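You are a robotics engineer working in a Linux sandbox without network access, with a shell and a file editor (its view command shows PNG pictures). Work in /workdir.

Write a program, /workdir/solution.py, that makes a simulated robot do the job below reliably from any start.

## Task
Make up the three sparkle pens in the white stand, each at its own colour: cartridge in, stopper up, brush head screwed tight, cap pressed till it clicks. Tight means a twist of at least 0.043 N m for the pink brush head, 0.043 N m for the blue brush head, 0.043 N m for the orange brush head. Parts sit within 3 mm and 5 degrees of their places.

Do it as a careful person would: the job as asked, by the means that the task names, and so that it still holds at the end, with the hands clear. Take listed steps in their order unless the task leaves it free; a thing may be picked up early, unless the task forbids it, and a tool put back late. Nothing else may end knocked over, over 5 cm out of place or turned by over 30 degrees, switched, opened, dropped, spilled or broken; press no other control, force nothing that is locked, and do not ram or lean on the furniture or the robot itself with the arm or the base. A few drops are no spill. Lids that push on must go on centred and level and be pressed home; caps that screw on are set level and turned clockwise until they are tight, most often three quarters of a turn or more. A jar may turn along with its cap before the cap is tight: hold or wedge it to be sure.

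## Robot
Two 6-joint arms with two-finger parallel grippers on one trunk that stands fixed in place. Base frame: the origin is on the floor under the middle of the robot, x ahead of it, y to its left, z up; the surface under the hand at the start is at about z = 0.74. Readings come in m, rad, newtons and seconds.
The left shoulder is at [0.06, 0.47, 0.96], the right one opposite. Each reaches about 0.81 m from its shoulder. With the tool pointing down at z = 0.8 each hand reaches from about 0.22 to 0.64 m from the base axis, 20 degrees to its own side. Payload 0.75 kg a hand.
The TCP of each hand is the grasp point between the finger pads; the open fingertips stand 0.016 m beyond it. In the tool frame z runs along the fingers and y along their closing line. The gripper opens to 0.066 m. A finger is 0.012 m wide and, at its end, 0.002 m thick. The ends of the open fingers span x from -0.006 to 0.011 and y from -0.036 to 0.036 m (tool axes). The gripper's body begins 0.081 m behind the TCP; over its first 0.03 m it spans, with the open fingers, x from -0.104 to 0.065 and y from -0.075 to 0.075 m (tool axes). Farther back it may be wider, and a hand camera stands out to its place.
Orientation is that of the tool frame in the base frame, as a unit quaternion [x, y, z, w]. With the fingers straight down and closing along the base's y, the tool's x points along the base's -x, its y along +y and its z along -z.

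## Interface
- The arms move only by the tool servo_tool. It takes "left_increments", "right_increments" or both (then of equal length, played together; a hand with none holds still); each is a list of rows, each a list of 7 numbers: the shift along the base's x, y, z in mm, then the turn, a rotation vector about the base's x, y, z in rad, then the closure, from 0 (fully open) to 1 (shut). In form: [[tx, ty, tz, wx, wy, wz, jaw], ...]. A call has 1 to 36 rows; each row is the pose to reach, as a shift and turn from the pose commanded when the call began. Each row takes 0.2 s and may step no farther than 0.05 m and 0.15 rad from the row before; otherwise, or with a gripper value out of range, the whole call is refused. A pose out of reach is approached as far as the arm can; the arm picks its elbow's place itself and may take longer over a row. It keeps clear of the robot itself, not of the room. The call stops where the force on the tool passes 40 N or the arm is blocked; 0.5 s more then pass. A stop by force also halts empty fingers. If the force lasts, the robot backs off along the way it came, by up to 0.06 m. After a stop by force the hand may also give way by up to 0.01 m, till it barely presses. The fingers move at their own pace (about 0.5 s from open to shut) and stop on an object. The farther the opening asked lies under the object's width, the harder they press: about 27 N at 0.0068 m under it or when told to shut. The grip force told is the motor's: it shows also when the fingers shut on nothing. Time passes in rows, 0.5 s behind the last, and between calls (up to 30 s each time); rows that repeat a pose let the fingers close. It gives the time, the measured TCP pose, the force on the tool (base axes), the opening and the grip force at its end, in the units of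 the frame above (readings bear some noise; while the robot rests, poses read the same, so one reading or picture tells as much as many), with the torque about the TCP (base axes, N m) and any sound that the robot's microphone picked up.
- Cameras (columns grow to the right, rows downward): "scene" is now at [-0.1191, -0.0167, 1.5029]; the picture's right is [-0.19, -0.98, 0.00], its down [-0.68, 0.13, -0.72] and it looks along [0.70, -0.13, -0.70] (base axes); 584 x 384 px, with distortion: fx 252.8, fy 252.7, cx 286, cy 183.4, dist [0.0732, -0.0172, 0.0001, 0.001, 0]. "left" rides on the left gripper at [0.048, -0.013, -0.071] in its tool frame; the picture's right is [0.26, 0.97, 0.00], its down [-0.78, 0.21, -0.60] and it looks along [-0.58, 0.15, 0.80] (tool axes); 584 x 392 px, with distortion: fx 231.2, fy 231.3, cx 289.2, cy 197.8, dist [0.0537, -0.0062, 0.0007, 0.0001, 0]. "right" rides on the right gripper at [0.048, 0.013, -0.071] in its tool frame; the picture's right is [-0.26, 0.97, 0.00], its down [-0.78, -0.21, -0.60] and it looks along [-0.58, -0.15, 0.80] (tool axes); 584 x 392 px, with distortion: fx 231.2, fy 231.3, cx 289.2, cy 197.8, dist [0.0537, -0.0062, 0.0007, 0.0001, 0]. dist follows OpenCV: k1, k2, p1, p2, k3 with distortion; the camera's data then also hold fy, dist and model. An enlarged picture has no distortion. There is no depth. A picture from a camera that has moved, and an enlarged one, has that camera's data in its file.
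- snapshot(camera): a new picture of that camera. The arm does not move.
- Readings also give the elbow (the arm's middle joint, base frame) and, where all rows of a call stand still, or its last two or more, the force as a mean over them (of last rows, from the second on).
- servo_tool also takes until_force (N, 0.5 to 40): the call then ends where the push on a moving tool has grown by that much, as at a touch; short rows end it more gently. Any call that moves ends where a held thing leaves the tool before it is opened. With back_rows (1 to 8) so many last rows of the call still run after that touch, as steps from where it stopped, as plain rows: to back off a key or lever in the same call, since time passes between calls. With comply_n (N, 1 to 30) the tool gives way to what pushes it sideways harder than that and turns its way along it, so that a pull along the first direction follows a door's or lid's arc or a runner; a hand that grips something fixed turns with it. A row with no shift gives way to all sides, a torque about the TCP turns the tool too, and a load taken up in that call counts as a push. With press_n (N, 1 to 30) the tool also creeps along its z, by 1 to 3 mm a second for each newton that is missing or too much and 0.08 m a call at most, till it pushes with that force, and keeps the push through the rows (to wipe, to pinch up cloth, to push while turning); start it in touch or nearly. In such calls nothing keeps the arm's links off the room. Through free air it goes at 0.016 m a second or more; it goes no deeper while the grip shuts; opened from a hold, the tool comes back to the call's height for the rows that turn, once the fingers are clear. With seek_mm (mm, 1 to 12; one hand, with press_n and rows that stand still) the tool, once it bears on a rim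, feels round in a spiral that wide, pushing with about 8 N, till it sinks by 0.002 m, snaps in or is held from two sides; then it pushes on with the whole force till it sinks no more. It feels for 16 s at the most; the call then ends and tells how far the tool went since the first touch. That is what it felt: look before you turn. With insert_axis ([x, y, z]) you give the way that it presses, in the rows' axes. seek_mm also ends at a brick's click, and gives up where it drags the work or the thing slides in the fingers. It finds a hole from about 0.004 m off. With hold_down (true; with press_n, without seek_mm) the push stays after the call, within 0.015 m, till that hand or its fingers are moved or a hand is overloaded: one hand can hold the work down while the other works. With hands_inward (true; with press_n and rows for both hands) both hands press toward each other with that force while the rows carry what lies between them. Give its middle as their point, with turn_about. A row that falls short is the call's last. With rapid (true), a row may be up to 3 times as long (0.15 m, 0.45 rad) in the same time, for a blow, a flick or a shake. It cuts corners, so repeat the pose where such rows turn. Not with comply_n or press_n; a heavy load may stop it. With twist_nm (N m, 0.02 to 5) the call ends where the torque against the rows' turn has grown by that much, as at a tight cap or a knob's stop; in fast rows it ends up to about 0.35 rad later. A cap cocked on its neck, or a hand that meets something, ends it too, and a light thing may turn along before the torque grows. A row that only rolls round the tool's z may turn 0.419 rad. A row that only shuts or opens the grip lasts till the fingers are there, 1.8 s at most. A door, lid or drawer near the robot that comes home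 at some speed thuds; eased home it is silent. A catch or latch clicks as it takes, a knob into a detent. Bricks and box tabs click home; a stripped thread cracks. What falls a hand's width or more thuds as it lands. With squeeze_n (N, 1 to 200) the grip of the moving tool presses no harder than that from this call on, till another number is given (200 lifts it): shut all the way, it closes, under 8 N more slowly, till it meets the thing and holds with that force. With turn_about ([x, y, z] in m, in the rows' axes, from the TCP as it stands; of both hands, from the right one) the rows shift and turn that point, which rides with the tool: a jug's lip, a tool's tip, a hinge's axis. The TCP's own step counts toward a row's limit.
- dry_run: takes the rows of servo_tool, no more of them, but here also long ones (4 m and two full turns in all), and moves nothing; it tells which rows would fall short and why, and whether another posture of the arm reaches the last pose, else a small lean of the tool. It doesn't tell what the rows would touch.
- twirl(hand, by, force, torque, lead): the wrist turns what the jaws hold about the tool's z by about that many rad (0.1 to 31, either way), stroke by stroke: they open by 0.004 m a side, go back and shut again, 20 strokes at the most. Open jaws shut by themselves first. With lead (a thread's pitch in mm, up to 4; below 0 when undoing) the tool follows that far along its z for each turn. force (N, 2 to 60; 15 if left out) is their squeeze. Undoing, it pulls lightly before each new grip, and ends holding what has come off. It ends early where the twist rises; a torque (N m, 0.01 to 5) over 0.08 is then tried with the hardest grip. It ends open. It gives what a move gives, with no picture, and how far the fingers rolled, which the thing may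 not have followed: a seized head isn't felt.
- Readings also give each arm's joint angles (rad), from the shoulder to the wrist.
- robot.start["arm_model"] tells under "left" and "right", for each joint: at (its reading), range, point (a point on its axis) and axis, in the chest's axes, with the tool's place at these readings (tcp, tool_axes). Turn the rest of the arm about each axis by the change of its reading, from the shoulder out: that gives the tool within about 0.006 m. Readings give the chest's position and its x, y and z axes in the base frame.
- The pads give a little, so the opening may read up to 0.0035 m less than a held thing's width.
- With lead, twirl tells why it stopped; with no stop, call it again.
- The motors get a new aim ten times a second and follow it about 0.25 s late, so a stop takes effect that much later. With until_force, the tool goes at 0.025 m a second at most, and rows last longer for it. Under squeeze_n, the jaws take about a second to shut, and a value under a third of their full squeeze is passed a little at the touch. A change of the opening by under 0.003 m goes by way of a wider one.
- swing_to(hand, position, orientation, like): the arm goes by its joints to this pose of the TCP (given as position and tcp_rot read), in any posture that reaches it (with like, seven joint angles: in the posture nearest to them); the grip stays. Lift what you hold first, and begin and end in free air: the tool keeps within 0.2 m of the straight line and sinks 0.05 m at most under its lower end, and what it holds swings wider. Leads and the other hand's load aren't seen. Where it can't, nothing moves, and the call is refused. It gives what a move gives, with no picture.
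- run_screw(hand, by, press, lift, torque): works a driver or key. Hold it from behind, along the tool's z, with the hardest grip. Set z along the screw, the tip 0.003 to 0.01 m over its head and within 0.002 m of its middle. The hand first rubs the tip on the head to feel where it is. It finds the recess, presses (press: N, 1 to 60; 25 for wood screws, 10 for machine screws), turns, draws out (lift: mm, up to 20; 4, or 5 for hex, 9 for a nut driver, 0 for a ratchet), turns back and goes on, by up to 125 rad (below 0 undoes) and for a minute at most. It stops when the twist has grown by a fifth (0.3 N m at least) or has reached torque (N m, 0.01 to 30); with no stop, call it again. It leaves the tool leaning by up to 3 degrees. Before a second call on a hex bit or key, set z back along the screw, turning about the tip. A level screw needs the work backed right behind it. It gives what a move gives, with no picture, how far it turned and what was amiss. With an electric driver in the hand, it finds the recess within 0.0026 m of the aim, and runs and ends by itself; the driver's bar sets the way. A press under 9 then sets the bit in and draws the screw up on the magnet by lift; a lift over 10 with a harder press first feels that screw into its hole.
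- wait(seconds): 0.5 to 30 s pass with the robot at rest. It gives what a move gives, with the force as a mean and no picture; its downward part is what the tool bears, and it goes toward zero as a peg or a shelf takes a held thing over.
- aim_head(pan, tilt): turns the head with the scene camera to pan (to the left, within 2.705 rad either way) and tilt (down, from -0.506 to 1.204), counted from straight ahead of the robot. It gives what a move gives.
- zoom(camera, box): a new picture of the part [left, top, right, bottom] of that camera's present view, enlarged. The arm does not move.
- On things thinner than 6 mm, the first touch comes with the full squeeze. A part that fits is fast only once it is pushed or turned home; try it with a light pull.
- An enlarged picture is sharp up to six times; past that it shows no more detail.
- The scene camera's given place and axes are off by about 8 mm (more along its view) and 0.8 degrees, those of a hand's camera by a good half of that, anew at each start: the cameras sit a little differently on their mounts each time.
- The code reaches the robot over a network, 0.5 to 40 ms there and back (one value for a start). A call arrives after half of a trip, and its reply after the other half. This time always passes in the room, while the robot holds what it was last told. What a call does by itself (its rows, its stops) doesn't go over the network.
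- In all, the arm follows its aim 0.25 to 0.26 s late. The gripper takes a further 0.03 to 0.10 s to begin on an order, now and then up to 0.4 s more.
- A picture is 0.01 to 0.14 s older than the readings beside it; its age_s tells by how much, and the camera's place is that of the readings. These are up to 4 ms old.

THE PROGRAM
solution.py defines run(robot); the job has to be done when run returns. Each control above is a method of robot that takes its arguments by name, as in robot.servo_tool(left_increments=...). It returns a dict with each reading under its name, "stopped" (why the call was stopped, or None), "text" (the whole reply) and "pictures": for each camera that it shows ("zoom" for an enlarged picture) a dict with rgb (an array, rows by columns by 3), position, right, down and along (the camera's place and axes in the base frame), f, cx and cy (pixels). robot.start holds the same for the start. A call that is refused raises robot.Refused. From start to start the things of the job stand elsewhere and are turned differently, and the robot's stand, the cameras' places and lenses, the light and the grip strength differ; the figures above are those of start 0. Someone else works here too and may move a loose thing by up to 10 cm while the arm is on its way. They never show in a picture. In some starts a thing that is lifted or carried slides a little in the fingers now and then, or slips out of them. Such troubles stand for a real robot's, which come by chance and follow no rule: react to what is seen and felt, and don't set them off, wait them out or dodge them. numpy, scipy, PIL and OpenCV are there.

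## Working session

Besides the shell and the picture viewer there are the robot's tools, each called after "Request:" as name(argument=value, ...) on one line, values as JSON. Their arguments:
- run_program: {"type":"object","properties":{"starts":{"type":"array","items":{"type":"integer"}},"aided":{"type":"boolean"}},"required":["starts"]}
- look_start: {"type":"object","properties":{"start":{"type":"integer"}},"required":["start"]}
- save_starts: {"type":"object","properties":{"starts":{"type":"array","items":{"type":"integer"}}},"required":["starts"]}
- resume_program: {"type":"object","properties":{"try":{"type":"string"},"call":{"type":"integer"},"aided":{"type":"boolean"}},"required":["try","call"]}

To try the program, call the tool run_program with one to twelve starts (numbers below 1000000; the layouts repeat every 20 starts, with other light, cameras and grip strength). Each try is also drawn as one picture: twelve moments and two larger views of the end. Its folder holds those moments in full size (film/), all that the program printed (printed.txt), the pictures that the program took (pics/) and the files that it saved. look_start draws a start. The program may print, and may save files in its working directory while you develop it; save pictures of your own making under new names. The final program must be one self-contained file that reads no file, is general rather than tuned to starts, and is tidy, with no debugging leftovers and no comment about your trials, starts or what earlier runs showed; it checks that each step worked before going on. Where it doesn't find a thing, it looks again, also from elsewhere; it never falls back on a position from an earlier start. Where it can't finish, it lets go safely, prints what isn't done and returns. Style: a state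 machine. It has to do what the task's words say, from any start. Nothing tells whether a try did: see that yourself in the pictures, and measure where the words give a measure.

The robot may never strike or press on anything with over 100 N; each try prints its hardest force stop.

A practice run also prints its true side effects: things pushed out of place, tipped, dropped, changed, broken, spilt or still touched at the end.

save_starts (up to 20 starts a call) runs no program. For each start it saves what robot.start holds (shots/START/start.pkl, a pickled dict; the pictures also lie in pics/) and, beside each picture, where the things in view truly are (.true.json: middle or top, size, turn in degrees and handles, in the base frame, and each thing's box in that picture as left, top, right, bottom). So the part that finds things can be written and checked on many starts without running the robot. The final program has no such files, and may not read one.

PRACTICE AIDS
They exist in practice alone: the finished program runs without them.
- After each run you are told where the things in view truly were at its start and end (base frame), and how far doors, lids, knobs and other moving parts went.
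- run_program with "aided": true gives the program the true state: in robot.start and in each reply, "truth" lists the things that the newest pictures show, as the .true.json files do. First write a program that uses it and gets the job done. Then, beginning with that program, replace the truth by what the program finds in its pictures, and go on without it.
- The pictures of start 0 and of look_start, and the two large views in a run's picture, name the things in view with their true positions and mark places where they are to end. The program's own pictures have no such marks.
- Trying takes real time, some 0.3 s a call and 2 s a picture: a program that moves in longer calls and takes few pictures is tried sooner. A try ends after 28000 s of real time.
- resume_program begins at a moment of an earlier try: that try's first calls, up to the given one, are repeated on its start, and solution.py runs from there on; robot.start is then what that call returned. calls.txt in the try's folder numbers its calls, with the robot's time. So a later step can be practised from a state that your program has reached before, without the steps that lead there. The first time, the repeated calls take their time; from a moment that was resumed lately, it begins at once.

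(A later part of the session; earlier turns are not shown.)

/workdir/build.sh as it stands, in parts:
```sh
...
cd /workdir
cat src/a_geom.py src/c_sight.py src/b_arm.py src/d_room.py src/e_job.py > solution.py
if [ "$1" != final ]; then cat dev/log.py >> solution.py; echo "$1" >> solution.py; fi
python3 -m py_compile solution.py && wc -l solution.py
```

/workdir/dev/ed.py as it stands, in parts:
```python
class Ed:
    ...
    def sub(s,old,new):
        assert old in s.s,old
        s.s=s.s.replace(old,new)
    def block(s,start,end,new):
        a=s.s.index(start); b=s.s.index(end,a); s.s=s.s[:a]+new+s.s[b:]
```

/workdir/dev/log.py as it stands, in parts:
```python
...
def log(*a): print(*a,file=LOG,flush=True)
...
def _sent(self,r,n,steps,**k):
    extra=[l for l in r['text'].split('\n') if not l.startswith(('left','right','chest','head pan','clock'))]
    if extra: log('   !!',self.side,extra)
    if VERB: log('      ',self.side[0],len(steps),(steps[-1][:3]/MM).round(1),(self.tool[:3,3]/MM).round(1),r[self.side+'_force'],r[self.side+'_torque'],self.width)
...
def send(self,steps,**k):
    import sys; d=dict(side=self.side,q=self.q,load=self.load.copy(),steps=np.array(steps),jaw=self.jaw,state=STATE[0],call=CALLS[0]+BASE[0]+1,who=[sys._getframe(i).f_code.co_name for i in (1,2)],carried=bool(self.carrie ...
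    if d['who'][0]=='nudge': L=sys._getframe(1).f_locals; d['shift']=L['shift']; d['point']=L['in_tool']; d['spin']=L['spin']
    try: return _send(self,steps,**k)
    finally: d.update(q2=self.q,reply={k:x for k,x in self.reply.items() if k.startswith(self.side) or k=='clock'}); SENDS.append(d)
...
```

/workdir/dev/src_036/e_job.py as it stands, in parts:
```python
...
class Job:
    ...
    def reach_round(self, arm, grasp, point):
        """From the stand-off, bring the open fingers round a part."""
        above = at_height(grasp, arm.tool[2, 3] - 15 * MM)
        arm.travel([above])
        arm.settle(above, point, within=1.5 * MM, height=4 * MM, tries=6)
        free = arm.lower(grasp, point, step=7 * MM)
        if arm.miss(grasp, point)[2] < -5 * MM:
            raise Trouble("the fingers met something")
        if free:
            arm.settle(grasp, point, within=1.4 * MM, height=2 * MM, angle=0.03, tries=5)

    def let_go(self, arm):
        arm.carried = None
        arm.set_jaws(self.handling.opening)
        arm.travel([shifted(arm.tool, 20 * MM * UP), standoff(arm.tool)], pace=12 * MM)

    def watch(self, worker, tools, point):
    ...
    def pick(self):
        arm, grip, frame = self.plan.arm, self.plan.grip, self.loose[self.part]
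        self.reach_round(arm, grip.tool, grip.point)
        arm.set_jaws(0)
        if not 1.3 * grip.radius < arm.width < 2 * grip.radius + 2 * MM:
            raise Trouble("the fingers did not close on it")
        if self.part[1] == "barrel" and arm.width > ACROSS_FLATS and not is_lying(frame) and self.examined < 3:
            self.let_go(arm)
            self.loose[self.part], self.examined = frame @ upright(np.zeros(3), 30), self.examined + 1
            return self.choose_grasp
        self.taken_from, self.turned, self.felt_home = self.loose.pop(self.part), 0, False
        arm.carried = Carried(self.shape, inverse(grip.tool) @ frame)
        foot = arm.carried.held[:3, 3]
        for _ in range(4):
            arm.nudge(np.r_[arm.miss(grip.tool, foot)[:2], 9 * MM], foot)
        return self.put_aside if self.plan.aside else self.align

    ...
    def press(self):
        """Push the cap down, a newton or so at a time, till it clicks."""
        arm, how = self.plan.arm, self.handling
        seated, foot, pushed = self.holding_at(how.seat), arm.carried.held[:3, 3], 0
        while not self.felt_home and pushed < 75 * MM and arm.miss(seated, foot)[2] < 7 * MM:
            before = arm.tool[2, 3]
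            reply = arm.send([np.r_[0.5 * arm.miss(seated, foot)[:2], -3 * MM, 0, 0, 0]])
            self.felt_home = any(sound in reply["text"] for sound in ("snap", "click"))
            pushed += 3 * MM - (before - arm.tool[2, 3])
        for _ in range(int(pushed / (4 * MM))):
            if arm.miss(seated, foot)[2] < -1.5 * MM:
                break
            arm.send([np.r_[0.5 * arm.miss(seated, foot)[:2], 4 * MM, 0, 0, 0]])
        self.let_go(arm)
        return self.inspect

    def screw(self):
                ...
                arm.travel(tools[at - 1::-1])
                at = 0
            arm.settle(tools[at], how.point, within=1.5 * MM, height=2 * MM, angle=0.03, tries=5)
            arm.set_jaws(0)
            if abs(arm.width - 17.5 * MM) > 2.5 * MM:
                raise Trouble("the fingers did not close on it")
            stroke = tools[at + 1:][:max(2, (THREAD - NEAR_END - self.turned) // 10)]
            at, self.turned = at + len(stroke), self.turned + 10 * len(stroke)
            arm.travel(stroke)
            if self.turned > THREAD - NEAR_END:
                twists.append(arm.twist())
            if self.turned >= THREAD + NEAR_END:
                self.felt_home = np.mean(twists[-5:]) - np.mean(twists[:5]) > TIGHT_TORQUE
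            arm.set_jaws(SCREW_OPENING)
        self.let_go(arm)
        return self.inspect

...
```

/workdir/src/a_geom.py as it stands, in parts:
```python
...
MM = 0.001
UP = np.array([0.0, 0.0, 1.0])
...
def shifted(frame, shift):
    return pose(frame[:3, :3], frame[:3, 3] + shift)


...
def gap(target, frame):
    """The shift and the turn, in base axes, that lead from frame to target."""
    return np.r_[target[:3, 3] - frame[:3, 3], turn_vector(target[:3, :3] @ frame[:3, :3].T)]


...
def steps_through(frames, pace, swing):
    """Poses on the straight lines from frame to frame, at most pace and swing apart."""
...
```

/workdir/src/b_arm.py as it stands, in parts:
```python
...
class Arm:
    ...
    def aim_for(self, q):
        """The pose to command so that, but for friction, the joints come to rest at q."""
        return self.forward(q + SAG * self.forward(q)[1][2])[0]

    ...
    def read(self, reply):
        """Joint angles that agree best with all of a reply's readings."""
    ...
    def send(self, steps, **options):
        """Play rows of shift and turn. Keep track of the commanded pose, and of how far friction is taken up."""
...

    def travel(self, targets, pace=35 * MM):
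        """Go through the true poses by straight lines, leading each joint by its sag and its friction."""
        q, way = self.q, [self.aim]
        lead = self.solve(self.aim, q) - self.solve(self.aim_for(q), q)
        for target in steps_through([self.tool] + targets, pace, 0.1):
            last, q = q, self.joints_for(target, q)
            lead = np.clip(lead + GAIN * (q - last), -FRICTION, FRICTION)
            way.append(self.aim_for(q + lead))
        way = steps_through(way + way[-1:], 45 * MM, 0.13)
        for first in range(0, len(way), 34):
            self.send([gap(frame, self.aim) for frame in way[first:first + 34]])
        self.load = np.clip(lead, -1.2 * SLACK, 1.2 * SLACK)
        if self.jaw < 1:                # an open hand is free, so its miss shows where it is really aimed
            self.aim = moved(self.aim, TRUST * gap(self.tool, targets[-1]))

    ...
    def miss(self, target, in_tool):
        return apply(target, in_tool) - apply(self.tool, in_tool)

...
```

```bash
cd /workdir && python3 - <<'EOF'
exec(open('dev/ed.py').read())
with Ed('src/b_arm.py') as e:
    e.sub('lead + GAIN * (q - last)','lead + 12 * (q - last)')
    e.sub('TRUST * gap','0.3 * gap')
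    e.sub('''        way = steps_through(way + way[-1:], 45 * MM, 0.13)
        for first in range(0, len(way), 34):
            self.send([gap(frame, self.aim) for frame in way[first:first + 34]])
''','''        self.command(way + way[-1:], 45 * MM)
''')
    e.sub('''    def travel(self, targets, pace=35 * MM):''','''    def command(self, aims, pace):
        way = steps_through([self.aim] + aims, pace, 0.13)
        for first in range(0, len(way), 34):
            self.send([gap(aim, self.aim) for aim in way[first:first + 34]])

    def relax(self):
        """Take all push off the joints, so that their friction holds the hand still."""
        self.command([self.aim_for(self.q)], 12 * MM)

    def travel(self, targets, pace=35 * MM):''')
    e.sub('q, way = self.q, [self.aim]','q, way = self.q, []')
with Ed('src/e_job.py') as e:
    e.sub('''angle=0.03, tries=5)

    def let_go(self, arm):
        arm.carried = None
''','''angle=0.03, tries=5)
        arm.relax()

    def let_go(self, arm):
        arm.carried = None
        arm.relax()
''')
    e.block('        for _ in range(int(pushed / (4 * MM))):','        self.let_go(arm)\n        return self.inspect\n\n    def screw','')
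    e.sub('''            arm.travel(stroke)
''','''            lower = -arm.miss(tools[0], how.point)[2] - 1.5 * MM        # so as never to lift the head
            arm.travel([shifted(tool, lower * UP) for tool in stroke])
''')
with Ed('dev/log.py') as e:
    e.sub("carried=bool(self.carried),errors=self.errors)","carried=bool(self.carried),errors=self.errors,aim=self.aim)\n    if d['who'][0]=='command': d['who']=[sys._getframe(i).f_code.co_name for i in (2,3)]")
    e.sub("if not l.startswith(('left','right','chest','head pan','clock'))]","if not l.startswith(('left','right','chest','head pan','clock')) or 'out of reach' in l]")
EOF
sed -n '/def press/,/def measure_seat/p' src/e_job.py; python3 dev/t46.py; python3 dev/lint.py; ./build.sh ''
```

```text
    def press(self):
        """Push the cap down, a newton or so at a time, till it clicks."""
        arm, how = self.plan.arm, self.handling
        seated, foot, pushed = self.holding_at(how.seat), arm.carried.held[:3, 3], 0
        while not self.felt_home and pushed < 75 * MM and arm.miss(seated, foot)[2] < 7 * MM:
            before = arm.tool[2, 3]
            reply = arm.send([np.r_[0.5 * arm.miss(seated, foot)[:2], -3 * MM, 0, 0, 0]])
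            self.felt_home = any(sound in reply["text"] for sound in ("snap", "click"))
            pushed += 3 * MM - (before - arm.tool[2, 3])
        self.let_go(arm)
        return self.inspect

    def screw(self):
        """Turn the head stroke by stroke till it holds the fingers back by more than the torque that is asked.

        Fingers that slip for long roll off the collar, so the strokes are short near the thread's end. The wrist's
        friction differs with a stroke's length, so only the short ones are compared.
        """
        how = self.handling
        arm, tools = self.plan_strokes(np.r_[self.place()[:2], how.seat + 8.5 * MM])
        self.plan = self.plan._replace(arm=arm)
        self.park(self.other(arm))
        arm.set_jaws(SCREW_OPENING, squeeze_n=how.squeeze)
        self.go(arm, standoff(tools[0]))
        self.reach_round(arm, tools[0], how.point)
        at, twists = 0, []
        while not self.felt_home and self.turned < OVERTURN:
            if at > len(tools) - 3:
                arm.travel(tools[at - 1::-1])
                at = 0
            arm.settle(tools[at], how.point, within=1.5 * MM, height=2 * MM, angle=0.03, tries=5)
            arm.set_jaws(0)
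            if abs(arm.width - 17.5 * MM) > 2.5 * MM:
                raise Trouble("the fingers did not close on it")
            stroke = tools[at + 1:][:max(2, (THREAD - NEAR_END - self.turned) // 10)]
            at, self.turned = at + len(stroke), self.turned + 10 * len(stroke)
            lower = -arm.miss(tools[0], how.point)[2] - 1.5 * MM        # so as never to lift the head
            arm.travel([shifted(tool, lower * UP) for tool in stroke])
            if self.turned > THREAD - NEAR_END:
                twists.append(arm.twist())
            if self.turned >= THREAD + NEAR_END:
                self.felt_home = np.mean(twists[-5:]) - np.mean(twists[:5]) > TIGHT_TORQUE
            arm.set_jaws(SCREW_OPENING)
        self.let_go(arm)
        return self.inspect

    def measure_seat(self, z):
stroke zmax zmin xy | back zmax zmin xy: mean [ 1.91 -0.83  1.63  1.78 -1.02  1.66] worst [3.99 2.74 2.65 4.58 3.38 2.69] calls 4.433333333333334
go rms [1.23 1.11 1.61] worst [2.71 2.84 5.89] min q2 0.5576569342273399
insert settle-n gate-miss inside-miss angle ok calls [ 1.75  1.09  0.98  0.88  1.   13.72] 36
undefined set()
attrs set()
unused {'_', '__init__'}
long []
1857 solution.py
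```

```bash
cd /workdir && for r in 103 104; do grep -v "stock\|pano\|stops so far" runs/036_start$r/log.txt | grep -B16 -A22 EXC | cut -c1-170; echo ------; done; for r in 101 105; do grep -v "stock\|pano\|stops so far" runs/036_start$r/log.txt | grep -B8 -A10 "lower False" | cut -c1-170; echo ----; done
```

```text
   fit#2 refine [528.3 236.2 751.9] ax[ 0.1 -0.1] h37.7 d[-0.5 -0.  -0.1] share 0.73 len 182
   fit#3 refine [527.2 237.  752. ] ax[ 0.1 -0.2] h-3.0 d[-0.6  0.6 -0. ] share 0.73 len 181
   fit#4 refine [528.2 236.2 751.9] ax[ 0.2 -0.2] h35.5 d[ 0.4 -0.1 -0.1] share 0.72 len 179
   fit#5 refine [528.2 236.2 751.9] ax[ 0.1 -0.1] h37.6 d[ 0.5 -0.2 -0.1] share 0.72 len 181
   fit#6 refine [527.2 236.9 752. ] ax[ 0.1 -0.2] h-3.0 d[-0.5  0.9 -0. ] share 0.73 len 181
   fit#7 refine [528.2 236.2 751.9] ax[ 0.2 -0.2] h35.5 d[ 0.5  0.2 -0.1] share 0.72 len 179
   fit#8 refine [528.2 236.2 751.9] ax[ 0.1 -0.1] h37.7 d[ 0.5  0.2 -0.1] share 0.72 len 181
   truth {'centre': [0.52, 0.235, 0.797], 'yaw': -110.0, 'tilt': 0, 'foot_top_z': [0.752, 0.842]}
[74 t=90 r=96] choose_grasp ('orange', 'barrel')
   plan 26.2 left h-123 t40 -> h-60 t40 aside=False open34 goal [498.3 -79.2 760. ] ax[0. 0.] h60.0
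[74 t=90 r=96] approach ('orange', 'barrel')
   fit#9 refine [528.5 237.5 752. ] ax[-0.1  0. ] h-2.9 d[1.3 0.5 0. ] share 0.49 len 62
   truth {'centre': [0.52, 0.235, 0.797], 'yaw': -110.0, 'tilt': 0, 'foot_top_z': [0.752, 0.842]}
[80 t=106 r=104] pick ('orange', 'barrel')
   settle True n1 miss[ 0.2 -0.8  1. ] rot[-0.3 -0.2 -0.2]
   lower False n3 miss[ -2.8   0.2 -27.2] F[-8.6, 1.2, 1.1]
   EXC Trouble('the fingers met something')
[85 t=111 r=107] recover ('orange', 'barrel')
[87 t=114 r=109] survey ('orange', 'barrel')
   truth {'centre': [0.52, 0.235, 0.797], 'yaw': -110.0, 'tilt': 0, 'foot_top_z': [0.752, 0.842]}
[101 t=122 r=126] examine ('orange', 'barrel')
   fit#10 refine [528.4 237.4 751.9] ax[-0.  -0.4] h-0.8 d[-0.4  1.2 -0.1] share 0.63 len 172
   fit#11 refine [527.8 237.4 752. ] ax[-0.2 -0.1] h17.7 d[-1.   1.2 -0. ] share 0.68 len 186
   fit#12 refine [528.3 236.2 751.9] ax[ 0.  -0.3] h43.3 d[-0.5 -0.  -0.1] share 0.76 len 213
   truth {'centre': [0.52, 0.235, 0.797], 'yaw': -110.0, 'tilt': 0, 'foot_top_z': [0.752, 0.842]}
[110 t=142 r=138] choose_grasp ('orange', 'barrel')
   plan 27.4 left h-77 t35 -> h-60 t35 aside=False open34 goal [498.3 -79.2 760. ] ax[0. 0.] h60.0
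[110 t=142 r=139] approach ('orange', 'barrel')
   fit#13 refine [528.  237.6 751.9] ax[-0.1 -0.4] h42.7 d[-0.3  1.4  0. ] share 0.73 len 93
   truth {'centre': [0.52, 0.235, 0.797], 'yaw': -110.0, 'tilt': 0, 'foot_top_z': [0.752, 0.842]}
[115 t=147 r=143] pick ('orange', 'barrel')
   settle True n0 miss[-0.4 -0.7  0.1] rot[-0.1  0.1  0.1]
   lower True n4 miss[-0.3  0.2  0.9] F[-4.9, 0.7, 1.6]
   settle True n0 miss[-0.3  0.2  0.9] rot[0.  0.3 0.8]
   shut 16.3 22.8N
[125 t=159 r=152] align ('orange', 'barrel')
   watch 2 h44 t29 0.34
   settle True n3 miss[-0.6 -0.2  0.6] rot[ 0.1  0.2 -0.2]
   fit#14 measure_place [498.3 -28.7 782.1] ax[0. 0.] h-0.0 d[-0.   0.5  0.1] share 0.95 len 182
------
   truth {'centre': [0.52, 0.185, 0.797], 'yaw': -110.0, 'tilt': 0, 'foot_top_z': [0.752, 0.842]}
[74 t=88 r=103] choose_grasp ('orange', 'barrel')
   plan 21.9 left h-81 t50 -> h-59 t50 aside=False open34 goal [ 504.4 -121.3  760. ] ax[0. 0.] h61.0
[74 t=88 r=103] approach ('orange', 'barrel')
   fit#9 refine [529.4 193.6 751.9] ax[-0.2 -0.3] h39.6 d[ 0.7 -0.9  0. ] share 0.79 len 93
   truth {'centre': [0.52, 0.185, 0.797], 'yaw': -110.0, 'tilt': 0, 'foot_top_z': [0.752, 0.842]}
[80 t=103 r=111] pick ('orange', 'barrel')
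   settle True n3 miss[ 1.2 -0.8  1.9] rot[-0.1  0.3  0.3]
   lower True n5 miss[0.2 1.3 0.1] F[1.6, -0.5, 1.7]
   settle True n0 miss[0.2 1.3 0.1] rot[0.5 0.7 0.2]
   shut 16.1 23.6N
[94 t=117 r=121] align ('orange', 'barrel')
   watch 2 h60 t29 0.28
   settle True n3 miss[ 0.1 -0.5  0.7] rot[-0.1  0.1 -0.3]
   fit#10 measure_place [503.6 -70.9 782. ] ax[-0. -0.] h1.0 d[0.1 0.4 0. ] share 0.96 len 140
   fit#11 measure_hold [ 503.  -119.8  810.6] ax[ 0.2 -0.4] h63.5 d[-0.9  1.3  4. ] share 0.70 len 192
   EXC Trouble("it sits in the fingers so that it can't be put in")
[105 t=133 r=137] recover ('orange', 'barrel')
[106 t=138 r=140] replan ('orange', 'barrel')
[106 t=138 r=140] put_aside ('orange', 'barrel')
   settle True n3 miss[-0.4  0.5 -0.2] rot[ 0.5 -0.  -0.8]
   lower False n8 miss[-1.   0.6 -2.1] F[-0.9, 5.2, 2.9]
[120 t=158 r=155] survey ('orange', 'barrel')
   truth {'centre': [0.39, -0.08, 0.797], 'yaw': -52.0, 'tilt': 0, 'foot_top_z': [0.752, 0.842]}
[136 t=168 r=174] examine ('orange', 'barrel')
   fit#12 refine [403.3 -73.2 752. ] ax[0.1 0.1] h-14.4 d[ 0.2 -0.1 -0. ] share 0.67 len 187
   fit#13 refine [403.3 -72.9 752. ] ax[-0.1 -0. ] h30.6 d[ 0.3  0.2 -0. ] share 0.66 len 185
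   fit#14 refine [403.3 -73.1 752. ] ax[0.1 0.1] h39.8 d[ 0.3  0.  -0. ] share 0.68 len 191
   truth {'centre': [0.39, -0.08, 0.797], 'yaw': -52.0, 'tilt': 0, 'foot_top_z': [0.752, 0.842]}
[147 t=192 r=189] choose_grasp ('orange', 'barrel')
   plan 32.0 right h40 t20 -> h61 t20 aside=False open34 goal [ 504.5 -120.9  760. ] ax[0. 0.] h61.0
[147 t=192 r=190] approach ('orange', 'barrel')
   fit#15 refine [402.5 -73.3 752. ] ax[0.3 0. ] h39.6 d[-0.8 -0.2  0. ] share 0.78 len 84
   truth {'centre': [0.39, -0.08, 0.797], 'yaw': -52.0, 'tilt': 0, 'foot_top_z': [0.752, 0.842]}
[152 t=202 r=197] pick ('orange', 'barrel')
   settle True n2 miss[-0.2 -0.5 -0.2] rot[0.1 0.4 0.5]
   lower True n5 miss[-0.5 -0.3  0.2] F[0.9, 0.7, 1.9]
   settle True n0 miss[-0.5 -0.3  0.2] rot[-0.4  0.8 -0.2]
   shut 16.0 24.6N
------
[94 t=114 r=106] align ('orange', 'barrel')
   watch 2 h45 t30 0.34
   settle True n4 miss[-0.5  0.1  1.3] rot[ 0.2  0.2 -0.2]
   fit#4 measure_place [439.4 124.8 782.1] ax[0. 0.] h-0.0 d[0.1 0.4 0.1] share 0.78 len 162
   fit#5 measure_hold [438.8  75.2 806.5] ax[ 0.8 -0.7] h-59.2 d[-0.7  0.8  0.9] share 0.74 len 180
[106 t=129 r=120] insert ('orange', 'barrel')
   lower True n7 miss[1.  0.9 0.5] F[1.1, -1.7, 1.3]
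   lower True n6 miss[ 0.2 -0.1  0.1] F[-5.7, 6.7, 1.8]
   lower False n6 miss[ -3.    3.5 -10.7] F[3.1, -3.3, 10.3]
[127 t=148 r=136] align ('orange', 'barrel')
   watch 2 h45 t30 0.34
   settle True n2 miss[ 0.4 -1.   1.1] rot[0.2 0.2 0.1]
   fit#6 measure_place [439.1 125.4 782.2] ax[0. 0.] h-0.1 d[-0.3  0.5  0.1] share 0.83 len 172
   fit#7 measure_hold [440.1  74.7 807.2] ax[-0.8  1.2] h-60.4 d[ 0.9 -0.9  0.8] share 0.72 len 175
[136 t=153 r=144] insert ('orange', 'barrel')
   lower True n7 miss[ 0.2  0.6 -0.2] F[2.0, -0.3, 1.8]
   lower True n7 miss[-0.2 -0.1 -0. ] F[1.2, -2.1, 2.3]
   lower True n6 miss[-0.8  1.  -0.3] F[2.1, -2.2, 4.0]
   lower True n2 miss[-1.8  2.6 -0.5] F[1.2, -1.8, 9.6]
----
[206 t=250 r=231] align ('blue', 'barrel')
   watch 2 h45 t30 0.34
   settle True n3 miss[1.  0.4 1.9] rot[ 0.1  0.3 -0.1]
   fit#11 measure_place [384.6 -68.1 782.1] ax[-0. -0.] h0.9 d[ 0.4 -0.7  0.1] share 0.82 len 114
   fit#12 measure_hold [383.6 -66.4 805.8] ax[-0.5 -0.1] h-56.9 d[0.7 0.9 0.9] share 0.73 len 192
[217 t=268 r=247] insert ('blue', 'barrel')
   lower True n8 miss[1.  0.  1.3] F[-1.6, 0.7, 2.1]
   lower True n6 miss[-0.3  0.2 -0.5] F[-0.3, -1.0, 1.7]
   lower False n4 miss[-1.7  2.1 -8.8] F[1.3, -2.7, 2.1]
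[237 t=286 r=261] align ('blue', 'barrel')
   watch 2 h45 t30 0.34
   settle True n1 miss[-0.4 -0.  -0.3] rot[ 0.1  0.3 -0. ]
   fit#13 measure_place [384.4 -67.7 782.2] ax[-0. -0.] h0.8 d[-0.2  0.4  0. ] share 0.85 len 113
   fit#14 measure_hold [384.9 -67.9 806.4] ax[-0.4 -0.1] h-57.4 d[-0.   0.1 -1. ] share 0.76 len 203
[245 t=290 r=267] insert ('blue', 'barrel')
   lower True n8 miss[-1.2  0.   0.4] F[1.6, 0.3, 2.5]
   lower True n7 miss[-0.6 -0.4  0.4] F[1.5, -0.6, 1.3]
   lower True n6 miss[-1.5 -0.2  0.2] F[1.3, -0.6, 1.1]
   lower True n6 miss[-0.4 -0.3  1. ] F[1.0, -1.9, 2.0]
----
```

Request:
run_program(starts=[111,109,104,107,112,113,114,115,116,117,118,119], aided=true)

```text
start 111: the program ran to its end; ended at 1955 s after 1530 calls; force stops 0; side effects: none; picture: runs/037_start111/film.png
truly, at the start (base frame, m): pink pen barrel middle [0.52, 0.28, 0.797], turned -90.0 degrees; pink ink cartridge middle [0.39, 0.225, 0.793], turned -90.0 degrees; blue pen barrel middle [0.52, 0.225, 0.797], turned -76.0 degrees; blue ink cartridge middle [0.39, 0.335, 0.793], turned -90.0 degrees; orange pen barrel middle [0.52, 0.335, 0.797], turned -110.0 degrees; orange ink cartridge middle [0.39, 0.28, 0.793], turned -90.0 degrees; pink brush head middle [0.472, -0.168, 0.776], turned 51.0 degrees; pink brush cap middle [0.34, -0.117, 0.77], turned 15.0 degrees; blue brush head middle [0.551, 0.03, 0.776], turned -16.0 degrees; blue brush cap middle [0.391, -0.163, 0.77], turned 113.0 degrees; orange brush head middle [0.558, -0.126, 0.776], turned -121.0 degrees; orange brush cap middle [0.42, 0.027, 0.77], turned 60.0 degrees; pen stand middle [0.49, 0.07, 0.767], turned -90.0 degrees; black project board middle [0.45, 0.07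, 0.756], turned -90.0 degrees; address label middle [0.576, 0.51, 0.815], turned -90.0 degrees; label feeder middle [0.616, 0.51, 0.777], turned -90.0 degrees
truly, at the end (base frame, m): pink pen barrel middle [0.49, 0.121, 0.803], turned -150.0 degrees; blue pen barrel middle [0.49, 0.07, 0.803], turned -150.0 degrees; orange pen barrel middle [0.49, 0.02, 0.803], turned -92.0 degrees; pink brush head middle [0.49, 0.121, 0.864], turned 156.0 degrees; pink brush cap middle [0.49, 0.121, 0.878], turned 39.0 degrees; blue brush head middle [0.49, 0.07, 0.864], turned 119.0 degrees; blue brush cap middle [0.49, 0.07, 0.878], turned -140.0 degrees; orange brush head middle [0.49, 0.02, 0.864], turned 103.0 degrees; orange brush cap middle [0.49, 0.02, 0.878], turned 75.0 degrees; red mailer right front ear middle [0.325, 0.645, 0.741], turned to -0.0 degrees (shut 90.0, open 0.0); red mailer right inner wall middle [0.41, 0.572, 0.741], turned to 0.0 degrees (shut 90.0, open 0.0); red mailer right wall top middle [0.41, 0.604, 0.741], turned to 0.0 degrees (shut 90.0, open 0.0); red mailer right outer wall middle [0.41, 0.637, 0.741], turned to -0.0 degrees (shut 90.0, open 0.0); address label middle [0.576, 0.51, 0.815], turned -90.0 degrees; red mailer front wall middle [0.324, 0.76, 0.741], turned to 0.0 degrees (shut 90.0, open 0.0); red mailer right back ear middle [0.495, 0.645, 0.741], turned to 0.0 degrees (shut 90.0, open 0.0)
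truly, parts that move: red mailer right front ear turns from 90 (shut) to 0 (open) degrees: -0 at the start, -0 to -0 on the way, -0 at the end; red mailer right inner wall turns from 90 (shut) to 0 (open) degrees: 0 at the start, 0 to 0 on the way, 0 at the end; red mailer right wall top turns from 90 (shut) to 0 (open) degrees: 0 at the start, 0 to 0 on the way, 0 at the end; red mailer right outer wall turns from 90 (shut) to 0 (open) degrees: -0 at the start, -0 to -0 on the way, -0 at the end; red mailer front wall turns from 90 (shut) to 0 (open) degrees: 0 at the start, 0 to 0 on the way, 0 at the end; red mailer right back ear turns from 90 (shut) to 0 (open) degrees: 0 at the start, 0 to 0 on the way, 0 at the end
orange barrel: in place
blue barrel: in place
pink barrel: in place
orange cartridge: in place
blue cartridge: in place
pink cartridge: in place
pink head: in place
blue head: in place
orange head: in place
pink cap: in place
blue cap: in place
orange cap: in place
All three pens are made up.

start 109: the program ran to its end; ended at 2027 s after 1565 calls; force stops 0; side effects: none; picture: runs/037_start109/film.png
truly, at the start (base frame, m): pink pen barrel middle [0.57, 0.23, 0.797], turned -90.0 degrees; pink ink cartridge middle [0.44, 0.175, 0.793], turned -90.0 degrees; blue pen barrel middle [0.57, 0.175, 0.797], turned -76.0 degrees; blue ink cartridge middle [0.44, 0.285, 0.793], turned -90.0 degrees; orange pen barrel middle [0.57, 0.285, 0.797], turned -110.0 degrees; orange ink cartridge middle [0.44, 0.23, 0.793], turned -90.0 degrees; pink brush head middle [0.506, -0.301, 0.776], turned 30.0 degrees; pink brush cap middle [0.44, -0.19, 0.77], turned -90.0 degrees; blue brush head middle [0.481, -0.168, 0.776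], turned -115.0 degrees; blue brush cap middle [0.377, -0.279, 0.77], turned -180.0 degrees; orange brush head middle [0.592, -0.21, 0.776], turned 103.0 degrees; orange brush cap middle [0.383, -0.109, 0.77], turned 103.0 degrees; pen stand middle [0.54, 0.02, 0.767], turned -90.0 degrees; black project board middle [0.5, 0.02, 0.756], turned -90.0 degrees
truly, at the end (base frame, m): pink pen barrel middle [0.541, 0.07, 0.803], turned -90.0 degrees; blue pen barrel middle [0.54, 0.02, 0.803], turned -151.0 degrees; orange pen barrel middle [0.54, -0.03, 0.803], turned -90.0 degrees; pink brush head middle [0.541, 0.07, 0.864], turned 143.0 degrees; pink brush cap middle [0.541, 0.07, 0.878], turned 163.0 degrees; blue brush head middle [0.54, 0.02, 0.864], turned 5.0 degrees; blue brush cap middle [0.54, 0.02, 0.878], turned 28.0 degrees; orange brush head middle [0.54, -0.03, 0.864], turned 14.0 degrees; orange brush cap middle [0.54, -0.03, 0.878], turned -16.0 degrees; red mailer right front ear middle [0.375, 0.595, 0.741], turned to -0.0 degrees (shut 90.0, open 0.0); red mailer right wall top middle [0.46, 0.554, 0.741], turned to 0.0 degrees (shut 90.0, open 0.0); red mailer right outer wall middle [0.46, 0.587, 0.741], turned to -0.0 degrees (shut 90.0, open 0.0); red mailer front wall middle [0.374, 0.71, 0.741], turned to 0.0 degrees (shut 90.0, open 0.0); red mailer right inner wall middle [0.46, 0.522, 0.741], turned to 0.0 degrees (shut 90.0, open 0.0); red mailer middle [0.46, 0.71, 0.741], turned -90.0 degrees; red mailer right back ear middle [0.545, 0.595, 0.741], turned to 0.0 degrees (shut 90.0, open 0.0)
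truly, parts that move: red mailer right front ear turns from 90 (shut) to 0 (open) degrees: -0 at the start, -0 to -0 on the way, -0 at the end; red mailer front wall turns from 90 (shut) to 0 (open) degrees: 0 at the start, 0 to 0 on the way, 0 at the end; red mailer right wall top turns from 90 (shut) to 0 (open) degrees: 0 at the start, 0 to 0 on the way, 0 at the end; red mailer right outer wall turns from 90 (shut) to 0 (open) degrees: -0 at the start, -0 to -0 on the way, -0 at the end; red mailer right inner wall turns from 90 (shut) to 0 (open) degrees: 0 at the start, 0 to 0 on the way, 0 at the end; red mailer right back ear turns from 90 (shut) to 0 (open) degrees: 0 at the start, 0 to 0 on the way, 0 at the end
orange barrel: in place
blue barrel: in place
pink barrel: in place
orange cartridge: in place
blue cartridge: in place
pink cartridge: in place
pink head: in place
blue head: in place
orange head: in place
pink cap: in place
blue cap: its place is not to be made out
blue cap: in place
orange cap: in place
All three pens are made up.

start 104: the program ran to its end; ended at 1956 s after 1556 calls; force stops 0; side effects: none; picture: runs/037_start104/film.png
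truly, at the start (base frame, m): pink pen barrel middle [0.52, 0.13, 0.797], turned -90.0 degrees; pink ink cartridge middle [0.39, 0.075, 0.793], turned -90.0 degrees; blue pen barrel middle [0.52, 0.075, 0.797], turned -76.0 degrees; blue ink cartridge middle [0.39, 0.185, 0.793], turned -90.0 degrees; orange pen barrel middle [0.52, 0.185, 0.797], turned -110.0 degrees; orange ink cartridge middle [0.39, 0.13, 0.793], turned -90.0 degrees; pink brush head middle [0.545, -0.374, 0.776], turned 127.0 degrees; pink brush cap middle [0.43, -0.255, 0.77], turned 110.0 degrees; blue brush head middle [0.546, -0.169, 0.776], turned 111.0 degrees; blue brush cap middle [0.44, -0.355, 0.77], turned 104.0 degrees; orange brush head middle [0.556, -0.328, 0.776], turned -71.0 degrees; orange brush cap middle [0.402, -0.209, 0.77], turned 152.0 degrees; black project board middle [0.45, -0.08, 0.756], turned -90.0 degrees; pen stand middle [0.49, -0.08, 0.767], turned -90.0 degrees; address label middle [0.575, 0.36, 0.815], turned -90.0 degrees; red mailer right inner wall middle [0.41, 0.422, 0.741], turned to 0.0 degrees (shut 90.0, open 0.0)
truly, at the end (base frame, m): pink pen barrel middle [0.49, -0.029, 0.803], turned -151.0 degrees; blue pen barrel middle [0.49, -0.079, 0.803], turned -151.0 degrees; orange pen barrel middle [0.49, -0.129, 0.803], turned -91.0 degrees; pink brush head middle [0.49, -0.029, 0.864], turned -97.0 degrees; pink brush cap middle [0.49, -0.029, 0.878], turned -68.0 degrees; blue brush head middle [0.49, -0.079, 0.864], turned -143.0 degrees; blue brush cap middle [0.49, -0.079, 0.878], turned -60.0 degrees; orange brush head middle [0.49, -0.129, 0.864], turned 126.0 degrees; orange brush cap middle [0.49, -0.129, 0.878], turned -102.0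 degrees; red mailer front wall middle [0.324, 0.61, 0.741], turned to 0.0 degrees (shut 90.0, open 0.0); red mailer right front ear middle [0.325, 0.495, 0.741], turned to -0.0 degrees (shut 90.0, open 0.0); red mailer middle [0.41, 0.61, 0.741], turned -90.0 degrees; red mailer right outer wall middle [0.41, 0.487, 0.741], turned to -0.0 degrees (shut 90.0, open 0.0); red mailer right wall top middle [0.41, 0.454, 0.741], turned to 0.0 degrees (shut 90.0, open 0.0); red mailer left front ear middle [0.325, 0.725, 0.741], turned to -0.0 degrees (shut 90.0, open 0.0); red mailer right inner wall middle [0.41, 0.422, 0.741], turned to 0.0 degrees (shut 90.0, open 0.0)
truly, parts that move: red mailer right inner wall turns from 90 (shut) to 0 (open) degrees: 0 at the start, 0 to 0 on the way, 0 at the end; red mailer front wall turns from 90 (shut) to 0 (open) degrees: 0 at the start, 0 to 0 on the way, 0 at the end; red mailer right front ear turns from 90 (shut) to 0 (open) degrees: -0 at the start, -0 to -0 on the way, -0 at the end; red mailer right outer wall turns from 90 (shut) to 0 (open) degrees: -0 at the start, -0 to -0 on the way, -0 at the end; red mailer right wall top turns from 90 (shut) to 0 (open) degrees: 0 at the start, 0 to 0 on the way, 0 at the end; red mailer left front ear turns from 90 (shut) to 0 (open) degrees: -0 at the start, -0 to -0 on the way, -0 at the end
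orange barrel: in place
blue barrel: in place
pink barrel: in place
orange cartridge: in place
blue cartridge: in place
pink cartridge: in place
pink head: in place
blue head: in place
orange head: in place
pink cap: in place
blue cap: in place
orange cap: in place
All three pens are made up.

start 107: the program ran to its end; ended at 1818 s after 1360 calls; force stops 0; side effects: none; picture: runs/037_start107/film.png
truly, at the start (base frame, m): pink pen barrel middle [0.47, 0.18, 0.797], turned -90.0 degrees; pink ink cartridge middle [0.34, 0.125, 0.793], turned -90.0 degrees; blue pen barrel middle [0.47, 0.125, 0.797], turned -76.0 degrees; blue ink cartridge middle [0.34, 0.235, 0.793], turned -90.0 degrees; orange pen barrel middle [0.47, 0.235, 0.797], turned -110.0 degrees; orange ink cartridge middle [0.34, 0.18, 0.793], turned -90.0 degrees; pink brush head middle [0.47, -0.366, 0.776], turned 33.0 degrees; pink brush cap middle [0.418, -0.225, 0.77], turned 1.0 degrees; blue brush head middle [0.458, -0.194, 0.776], turned 21.0 degrees; blue brush cap middle [0.398, -0.341, 0.77], turned 172.0 degrees; orange brush head middle [0.468, -0.274, 0.776], turned 91.0 degrees; orange brush cap middle [0.416, -0.171, 0.77], turned 167.0 degrees; pen stand middle [0.44, -0.03, 0.767], turned -90.0 degrees; black project board middle [0.4, -0.03, 0.756], turned -90.0 degrees; sparkle pen leaflet middle [0.704, 0.057, 0.873], turned -90.0 degrees; address label middle [0.526, 0.41, 0.815], turned -90.0 degrees
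truly, at the end (base frame, m): pink pen barrel middle [0.44, 0.02, 0.803], turned -91.0 degrees; blue pen barrel middle [0.44, -0.029, 0.803], turned -151.0 degrees; orange pen barrel middle [0.44, -0.08, 0.803], turned -30.0 degrees; pink brush head middle [0.44, 0.02, 0.864], turned 166.0 degrees; pink brush cap middle [0.44, 0.02, 0.878], turned -44.0 degrees; blue brush head middle [0.44, -0.029, 0.864], turned 21.0 degrees; blue brush cap middle [0.44, -0.029, 0.878], turned -10.0 degrees; orange brush head middle [0.44, -0.08, 0.864], turned -135.0 degrees; orange brush cap middle [0.44, -0.08, 0.878], turned 123.0 degrees; red mailer right front ear middle [0.275, 0.545, 0.741], turned to -0.0 degrees (shut 90.0, open 0.0); red mailer right outer wall middle [0.36, 0.537, 0.741], turned to -0.0 degrees (shut 90.0, open 0.0); red mailer right wall top middle [0.36, 0.504, 0.741], turned to 0.0 degrees (shut 90.0, open 0.0); red mailer front wall middle [0.274, 0.66, 0.741], turned to 0.0 degrees (shut 90.0, open 0.0); red mailer right inner wall middle [0.36, 0.472, 0.741], turned to 0.0 degrees (shut 90.0, open 0.0); red mailer middle [0.36, 0.66, 0.741], turned -90.0 degrees; red mailer right back ear middle [0.445, 0.545, 0.741], turned to 0.0 degrees (shut 90.0, open 0.0)
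truly, parts that move: red mailer right front ear turns from 90 (shut) to 0 (open) degrees: -0 at the start, -0 to -0 on the way, -0 at the end; red mailer right outer wall turns from 90 (shut) to 0 (open) degrees: -0 at the start, -0 to -0 on the way, -0 at the end; red mailer right wall top turns from 90 (shut) to 0 (open) degrees: 0 at the start, 0 to 0 on the way, 0 at the end; red mailer front wall turns from 90 (shut) to 0 (open) degrees: 0 at the start, 0 to 0 on the way, 0 at the end; red mailer right inner wall turns from 90 (shut) to 0 (open) degrees: 0 at the start, 0 to 0 on the way, 0 at the end; red mailer right back ear turns from 90 (shut) to 0 (open) degrees: 0 at the start, 0 to 0 on the way, 0 at the end
orange barrel: in place
blue barrel: in place
pink barrel: in place
orange cartridge: in place
blue cartridge: in place
pink cartridge: in place
pink head: in place
blue head: in place
orange head: in place
pink cap: in place
blue cap: in place
orange cap: in place
All three pens are made up.

start 112: the program ran to its end; ended at 1897 s after 1493 calls; force stops 0; side effects: none; picture: runs/037_start112/film.png
truly, at the start (base frame, m): pink pen barrel middle [0.52, 0.13, 0.797], turned -90.0 degrees; pink ink cartridge middle [0.39, 0.075, 0.793], turned -90.0 degrees; blue pen barrel middle [0.52, 0.075, 0.797], turned -76.0 degrees; blue ink cartridge middle [0.39, 0.185, 0.793], turned -90.0 degrees; orange pen barrel middle [0.52, 0.185, 0.797], turned -110.0 degrees; orange ink cartridge middle [0.39, 0.13, 0.793], turned -90.0 degrees; pink brush head middle [0.544, -0.323, 0.776], turned -143.0 degrees; pink brush cap middle [0.39, -0.29, 0.77], turned -90.0 degrees; blue brush head middle [0.437, -0.234, 0.776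], turned 80.0 degrees; blue brush cap middle [0.336, -0.372, 0.77], turned -174.0 degrees; orange brush head middle [0.562, -0.278, 0.776], turned -102.0 degrees; orange brush cap middle [0.381, -0.188, 0.77], turned 159.0 degrees; black project board middle [0.45, -0.08, 0.756], turned -90.0 degrees; pen stand middle [0.49, -0.08, 0.767], turned -90.0 degrees; address label middle [0.575, 0.36, 0.815], turned -90.0 degrees; red mailer right inner wall middle [0.41, 0.422, 0.741], turned to 0.0 degrees (shut 90.0, open 0.0)
truly, at the end (base frame, m): pink pen barrel middle [0.49, -0.029, 0.803], turned -90.0 degrees; blue pen barrel middle [0.49, -0.08, 0.803], turned -151.0 degrees; orange pen barrel middle [0.49, -0.129, 0.803], turned -91.0 degrees; pink brush head middle [0.49, -0.029, 0.864], turned 34.0 degrees; pink brush cap middle [0.49, -0.029, 0.878], turned 134.0 degrees; blue brush head middle [0.49, -0.08, 0.864], turned -90.0 degrees; blue brush cap middle [0.49, -0.08, 0.878], turned 65.0 degrees; orange brush head middle [0.49, -0.129, 0.864], turned 107.0 degrees; orange brush cap middle [0.49, -0.129, 0.878], turned -172.0 degrees; red mailer front wall middle [0.324, 0.61, 0.741], turned to 0.0 degrees (shut 90.0, open 0.0); red mailer right front ear middle [0.325, 0.495, 0.741], turned to -0.0 degrees (shut 90.0, open 0.0); red mailer middle [0.41, 0.61, 0.741], turned -90.0 degrees; red mailer right outer wall middle [0.41, 0.487, 0.741], turned to -0.0 degrees (shut 90.0, open 0.0); red mailer left front ear middle [0.325, 0.725, 0.741], turned to -0.0 degrees (shut 90.0, open 0.0); red mailer right wall top middle [0.41, 0.454, 0.741], turned to 0.0 degrees (shut 90.0, open 0.0); red mailer right inner wall middle [0.41, 0.422, 0.741], turned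 to 0.0 degrees (shut 90.0, open 0.0)
truly, parts that move: red mailer right inner wall turns from 90 (shut) to 0 (open) degrees: 0 at the start, 0 to 0 on the way, 0 at the end; red mailer front wall turns from 90 (shut) to 0 (open) degrees: 0 at the start, 0 to 0 on the way, 0 at the end; red mailer right front ear turns from 90 (shut) to 0 (open) degrees: -0 at the start, -0 to -0 on the way, -0 at the end; red mailer right outer wall turns from 90 (shut) to 0 (open) degrees: -0 at the start, -0 to -0 on the way, -0 at the end; red mailer right wall top turns from 90 (shut) to 0 (open) degrees: 0 at the start, 0 to 0 on the way, 0 at the end; red mailer left front ear turns from 90 (shut) to 0 (open) degrees: -0 at the start, -0 to -0 on the way, -0 at the end
orange barrel: in place
blue barrel: in place
pink barrel: the fingers met something
pink barrel: in place
orange cartridge: in place
blue cartridge: in place
pink cartridge: in place
pink head: in place
blue head: in place
orange head: in place
pink cap: in place
blue cap: in place
orange cap: in place
All three pens are made up.

start 113: the program ran to its end; ended at 1747 s after 1323 calls; force stops 0; side effects: none; picture: runs/037_start113/film.png
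truly, at the start (base frame, m): pink pen barrel middle [0.47, 0.28, 0.797], turned -90.0 degrees; pink ink cartridge middle [0.34, 0.225, 0.793], turned -90.0 degrees; blue pen barrel middle [0.47, 0.225, 0.797], turned -76.0 degrees; blue ink cartridge middle [0.34, 0.335, 0.793], turned -90.0 degrees; orange pen barrel middle [0.47, 0.335, 0.797], turned -110.0 degrees; orange ink cartridge middle [0.34, 0.28, 0.793], turned -90.0 degrees; pink brush head middle [0.54, -0.185, 0.776], turned 24.0 degrees; pink brush cap middle [0.317, -0.118, 0.77], turned 48.0 degrees; blue brush head middle [0.39, -0.071, 0.776], turned -151.0 degrees; blue brush cap middle [0.291, -0.191, 0.77], turned 27.0 degrees; orange brush head middle [0.445, -0.123, 0.776], turned -109.0 degrees; orange brush cap middle [0.372, -0.027, 0.77], turned 49.0 degrees; pen stand middle [0.44, 0.07, 0.767], turned -90.0 degrees; black project board middle [0.4, 0.07, 0.756], turned -90.0 degrees; sparkle pen leaflet middle [0.707, 0.067, 0.873], turned -82.0 degrees; address label middle [0.526, 0.51, 0.815], turned -90.0 degrees
truly, at the end (base frame, m): pink pen barrel middle [0.44, 0.121, 0.803], turned -150.0 degrees; blue pen barrel middle [0.44, 0.071, 0.803], turned -151.0 degrees; orange pen barrel middle [0.44, 0.021, 0.803], turned -151.0 degrees; pink brush head middle [0.44, 0.121, 0.864], turned -99.0 degrees; pink brush cap middle [0.44, 0.121, 0.878], turned 63.0 degrees; blue brush head middle [0.44, 0.071, 0.864], turned -62.0 degrees; blue brush cap middle [0.44, 0.071, 0.878], turned -170.0 degrees; orange brush head middle [0.44, 0.021, 0.864], turned 149.0 degrees; orange brush cap middle [0.44, 0.021, 0.878], turned 78.0 degrees; red mailer right inner wall middle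 [0.36, 0.572, 0.741], turned to 0.0 degrees (shut 90.0, open 0.0); address label middle [0.526, 0.51, 0.815], turned -90.0 degrees; red mailer right wall top middle [0.36, 0.604, 0.741], turned to 0.0 degrees (shut 90.0, open 0.0); red mailer right front ear middle [0.275, 0.645, 0.741], turned to -0.0 degrees (shut 90.0, open 0.0); red mailer right outer wall middle [0.36, 0.637, 0.741], turned to -0.0 degrees (shut 90.0, open 0.0); red mailer right back ear middle [0.445, 0.645, 0.741], turned to 0.0 degrees (shut 90.0, open 0.0); red mailer front wall middle [0.274, 0.76, 0.741], turned to 0.0 degrees (shut 90.0, open 0.0)
truly, parts that move: red mailer right inner wall turns from 90 (shut) to 0 (open) degrees: 0 at the start, 0 to 0 on the way, 0 at the end; red mailer right wall top turns from 90 (shut) to 0 (open) degrees: 0 at the start, 0 to 0 on the way, 0 at the end; red mailer right front ear turns from 90 (shut) to 0 (open) degrees: -0 at the start, -0 to -0 on the way, -0 at the end; red mailer right outer wall turns from 90 (shut) to 0 (open) degrees: -0 at the start, -0 to -0 on the way, -0 at the end; red mailer right back ear turns from 90 (shut) to 0 (open) degrees: 0 at the start, 0 to 0 on the way, 0 at the end; red mailer front wall turns from 90 (shut) to 0 (open) degrees: 0 at the start, 0 to 0 on the way, 0 at the end
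orange barrel: in place
blue barrel: in place
pink barrel: in place
orange cartridge: in place
blue cartridge: in place
pink cartridge: in place
pink head: in place
blue head: in place
orange head: in place
pink cap: in place
blue cap: in place
orange cap: in place
All three pens are made up.

start 114: the program ran to its end; ended at 1794 s after 1343 calls; force stops 0; side effects: none; picture: runs/037_start114/film.png
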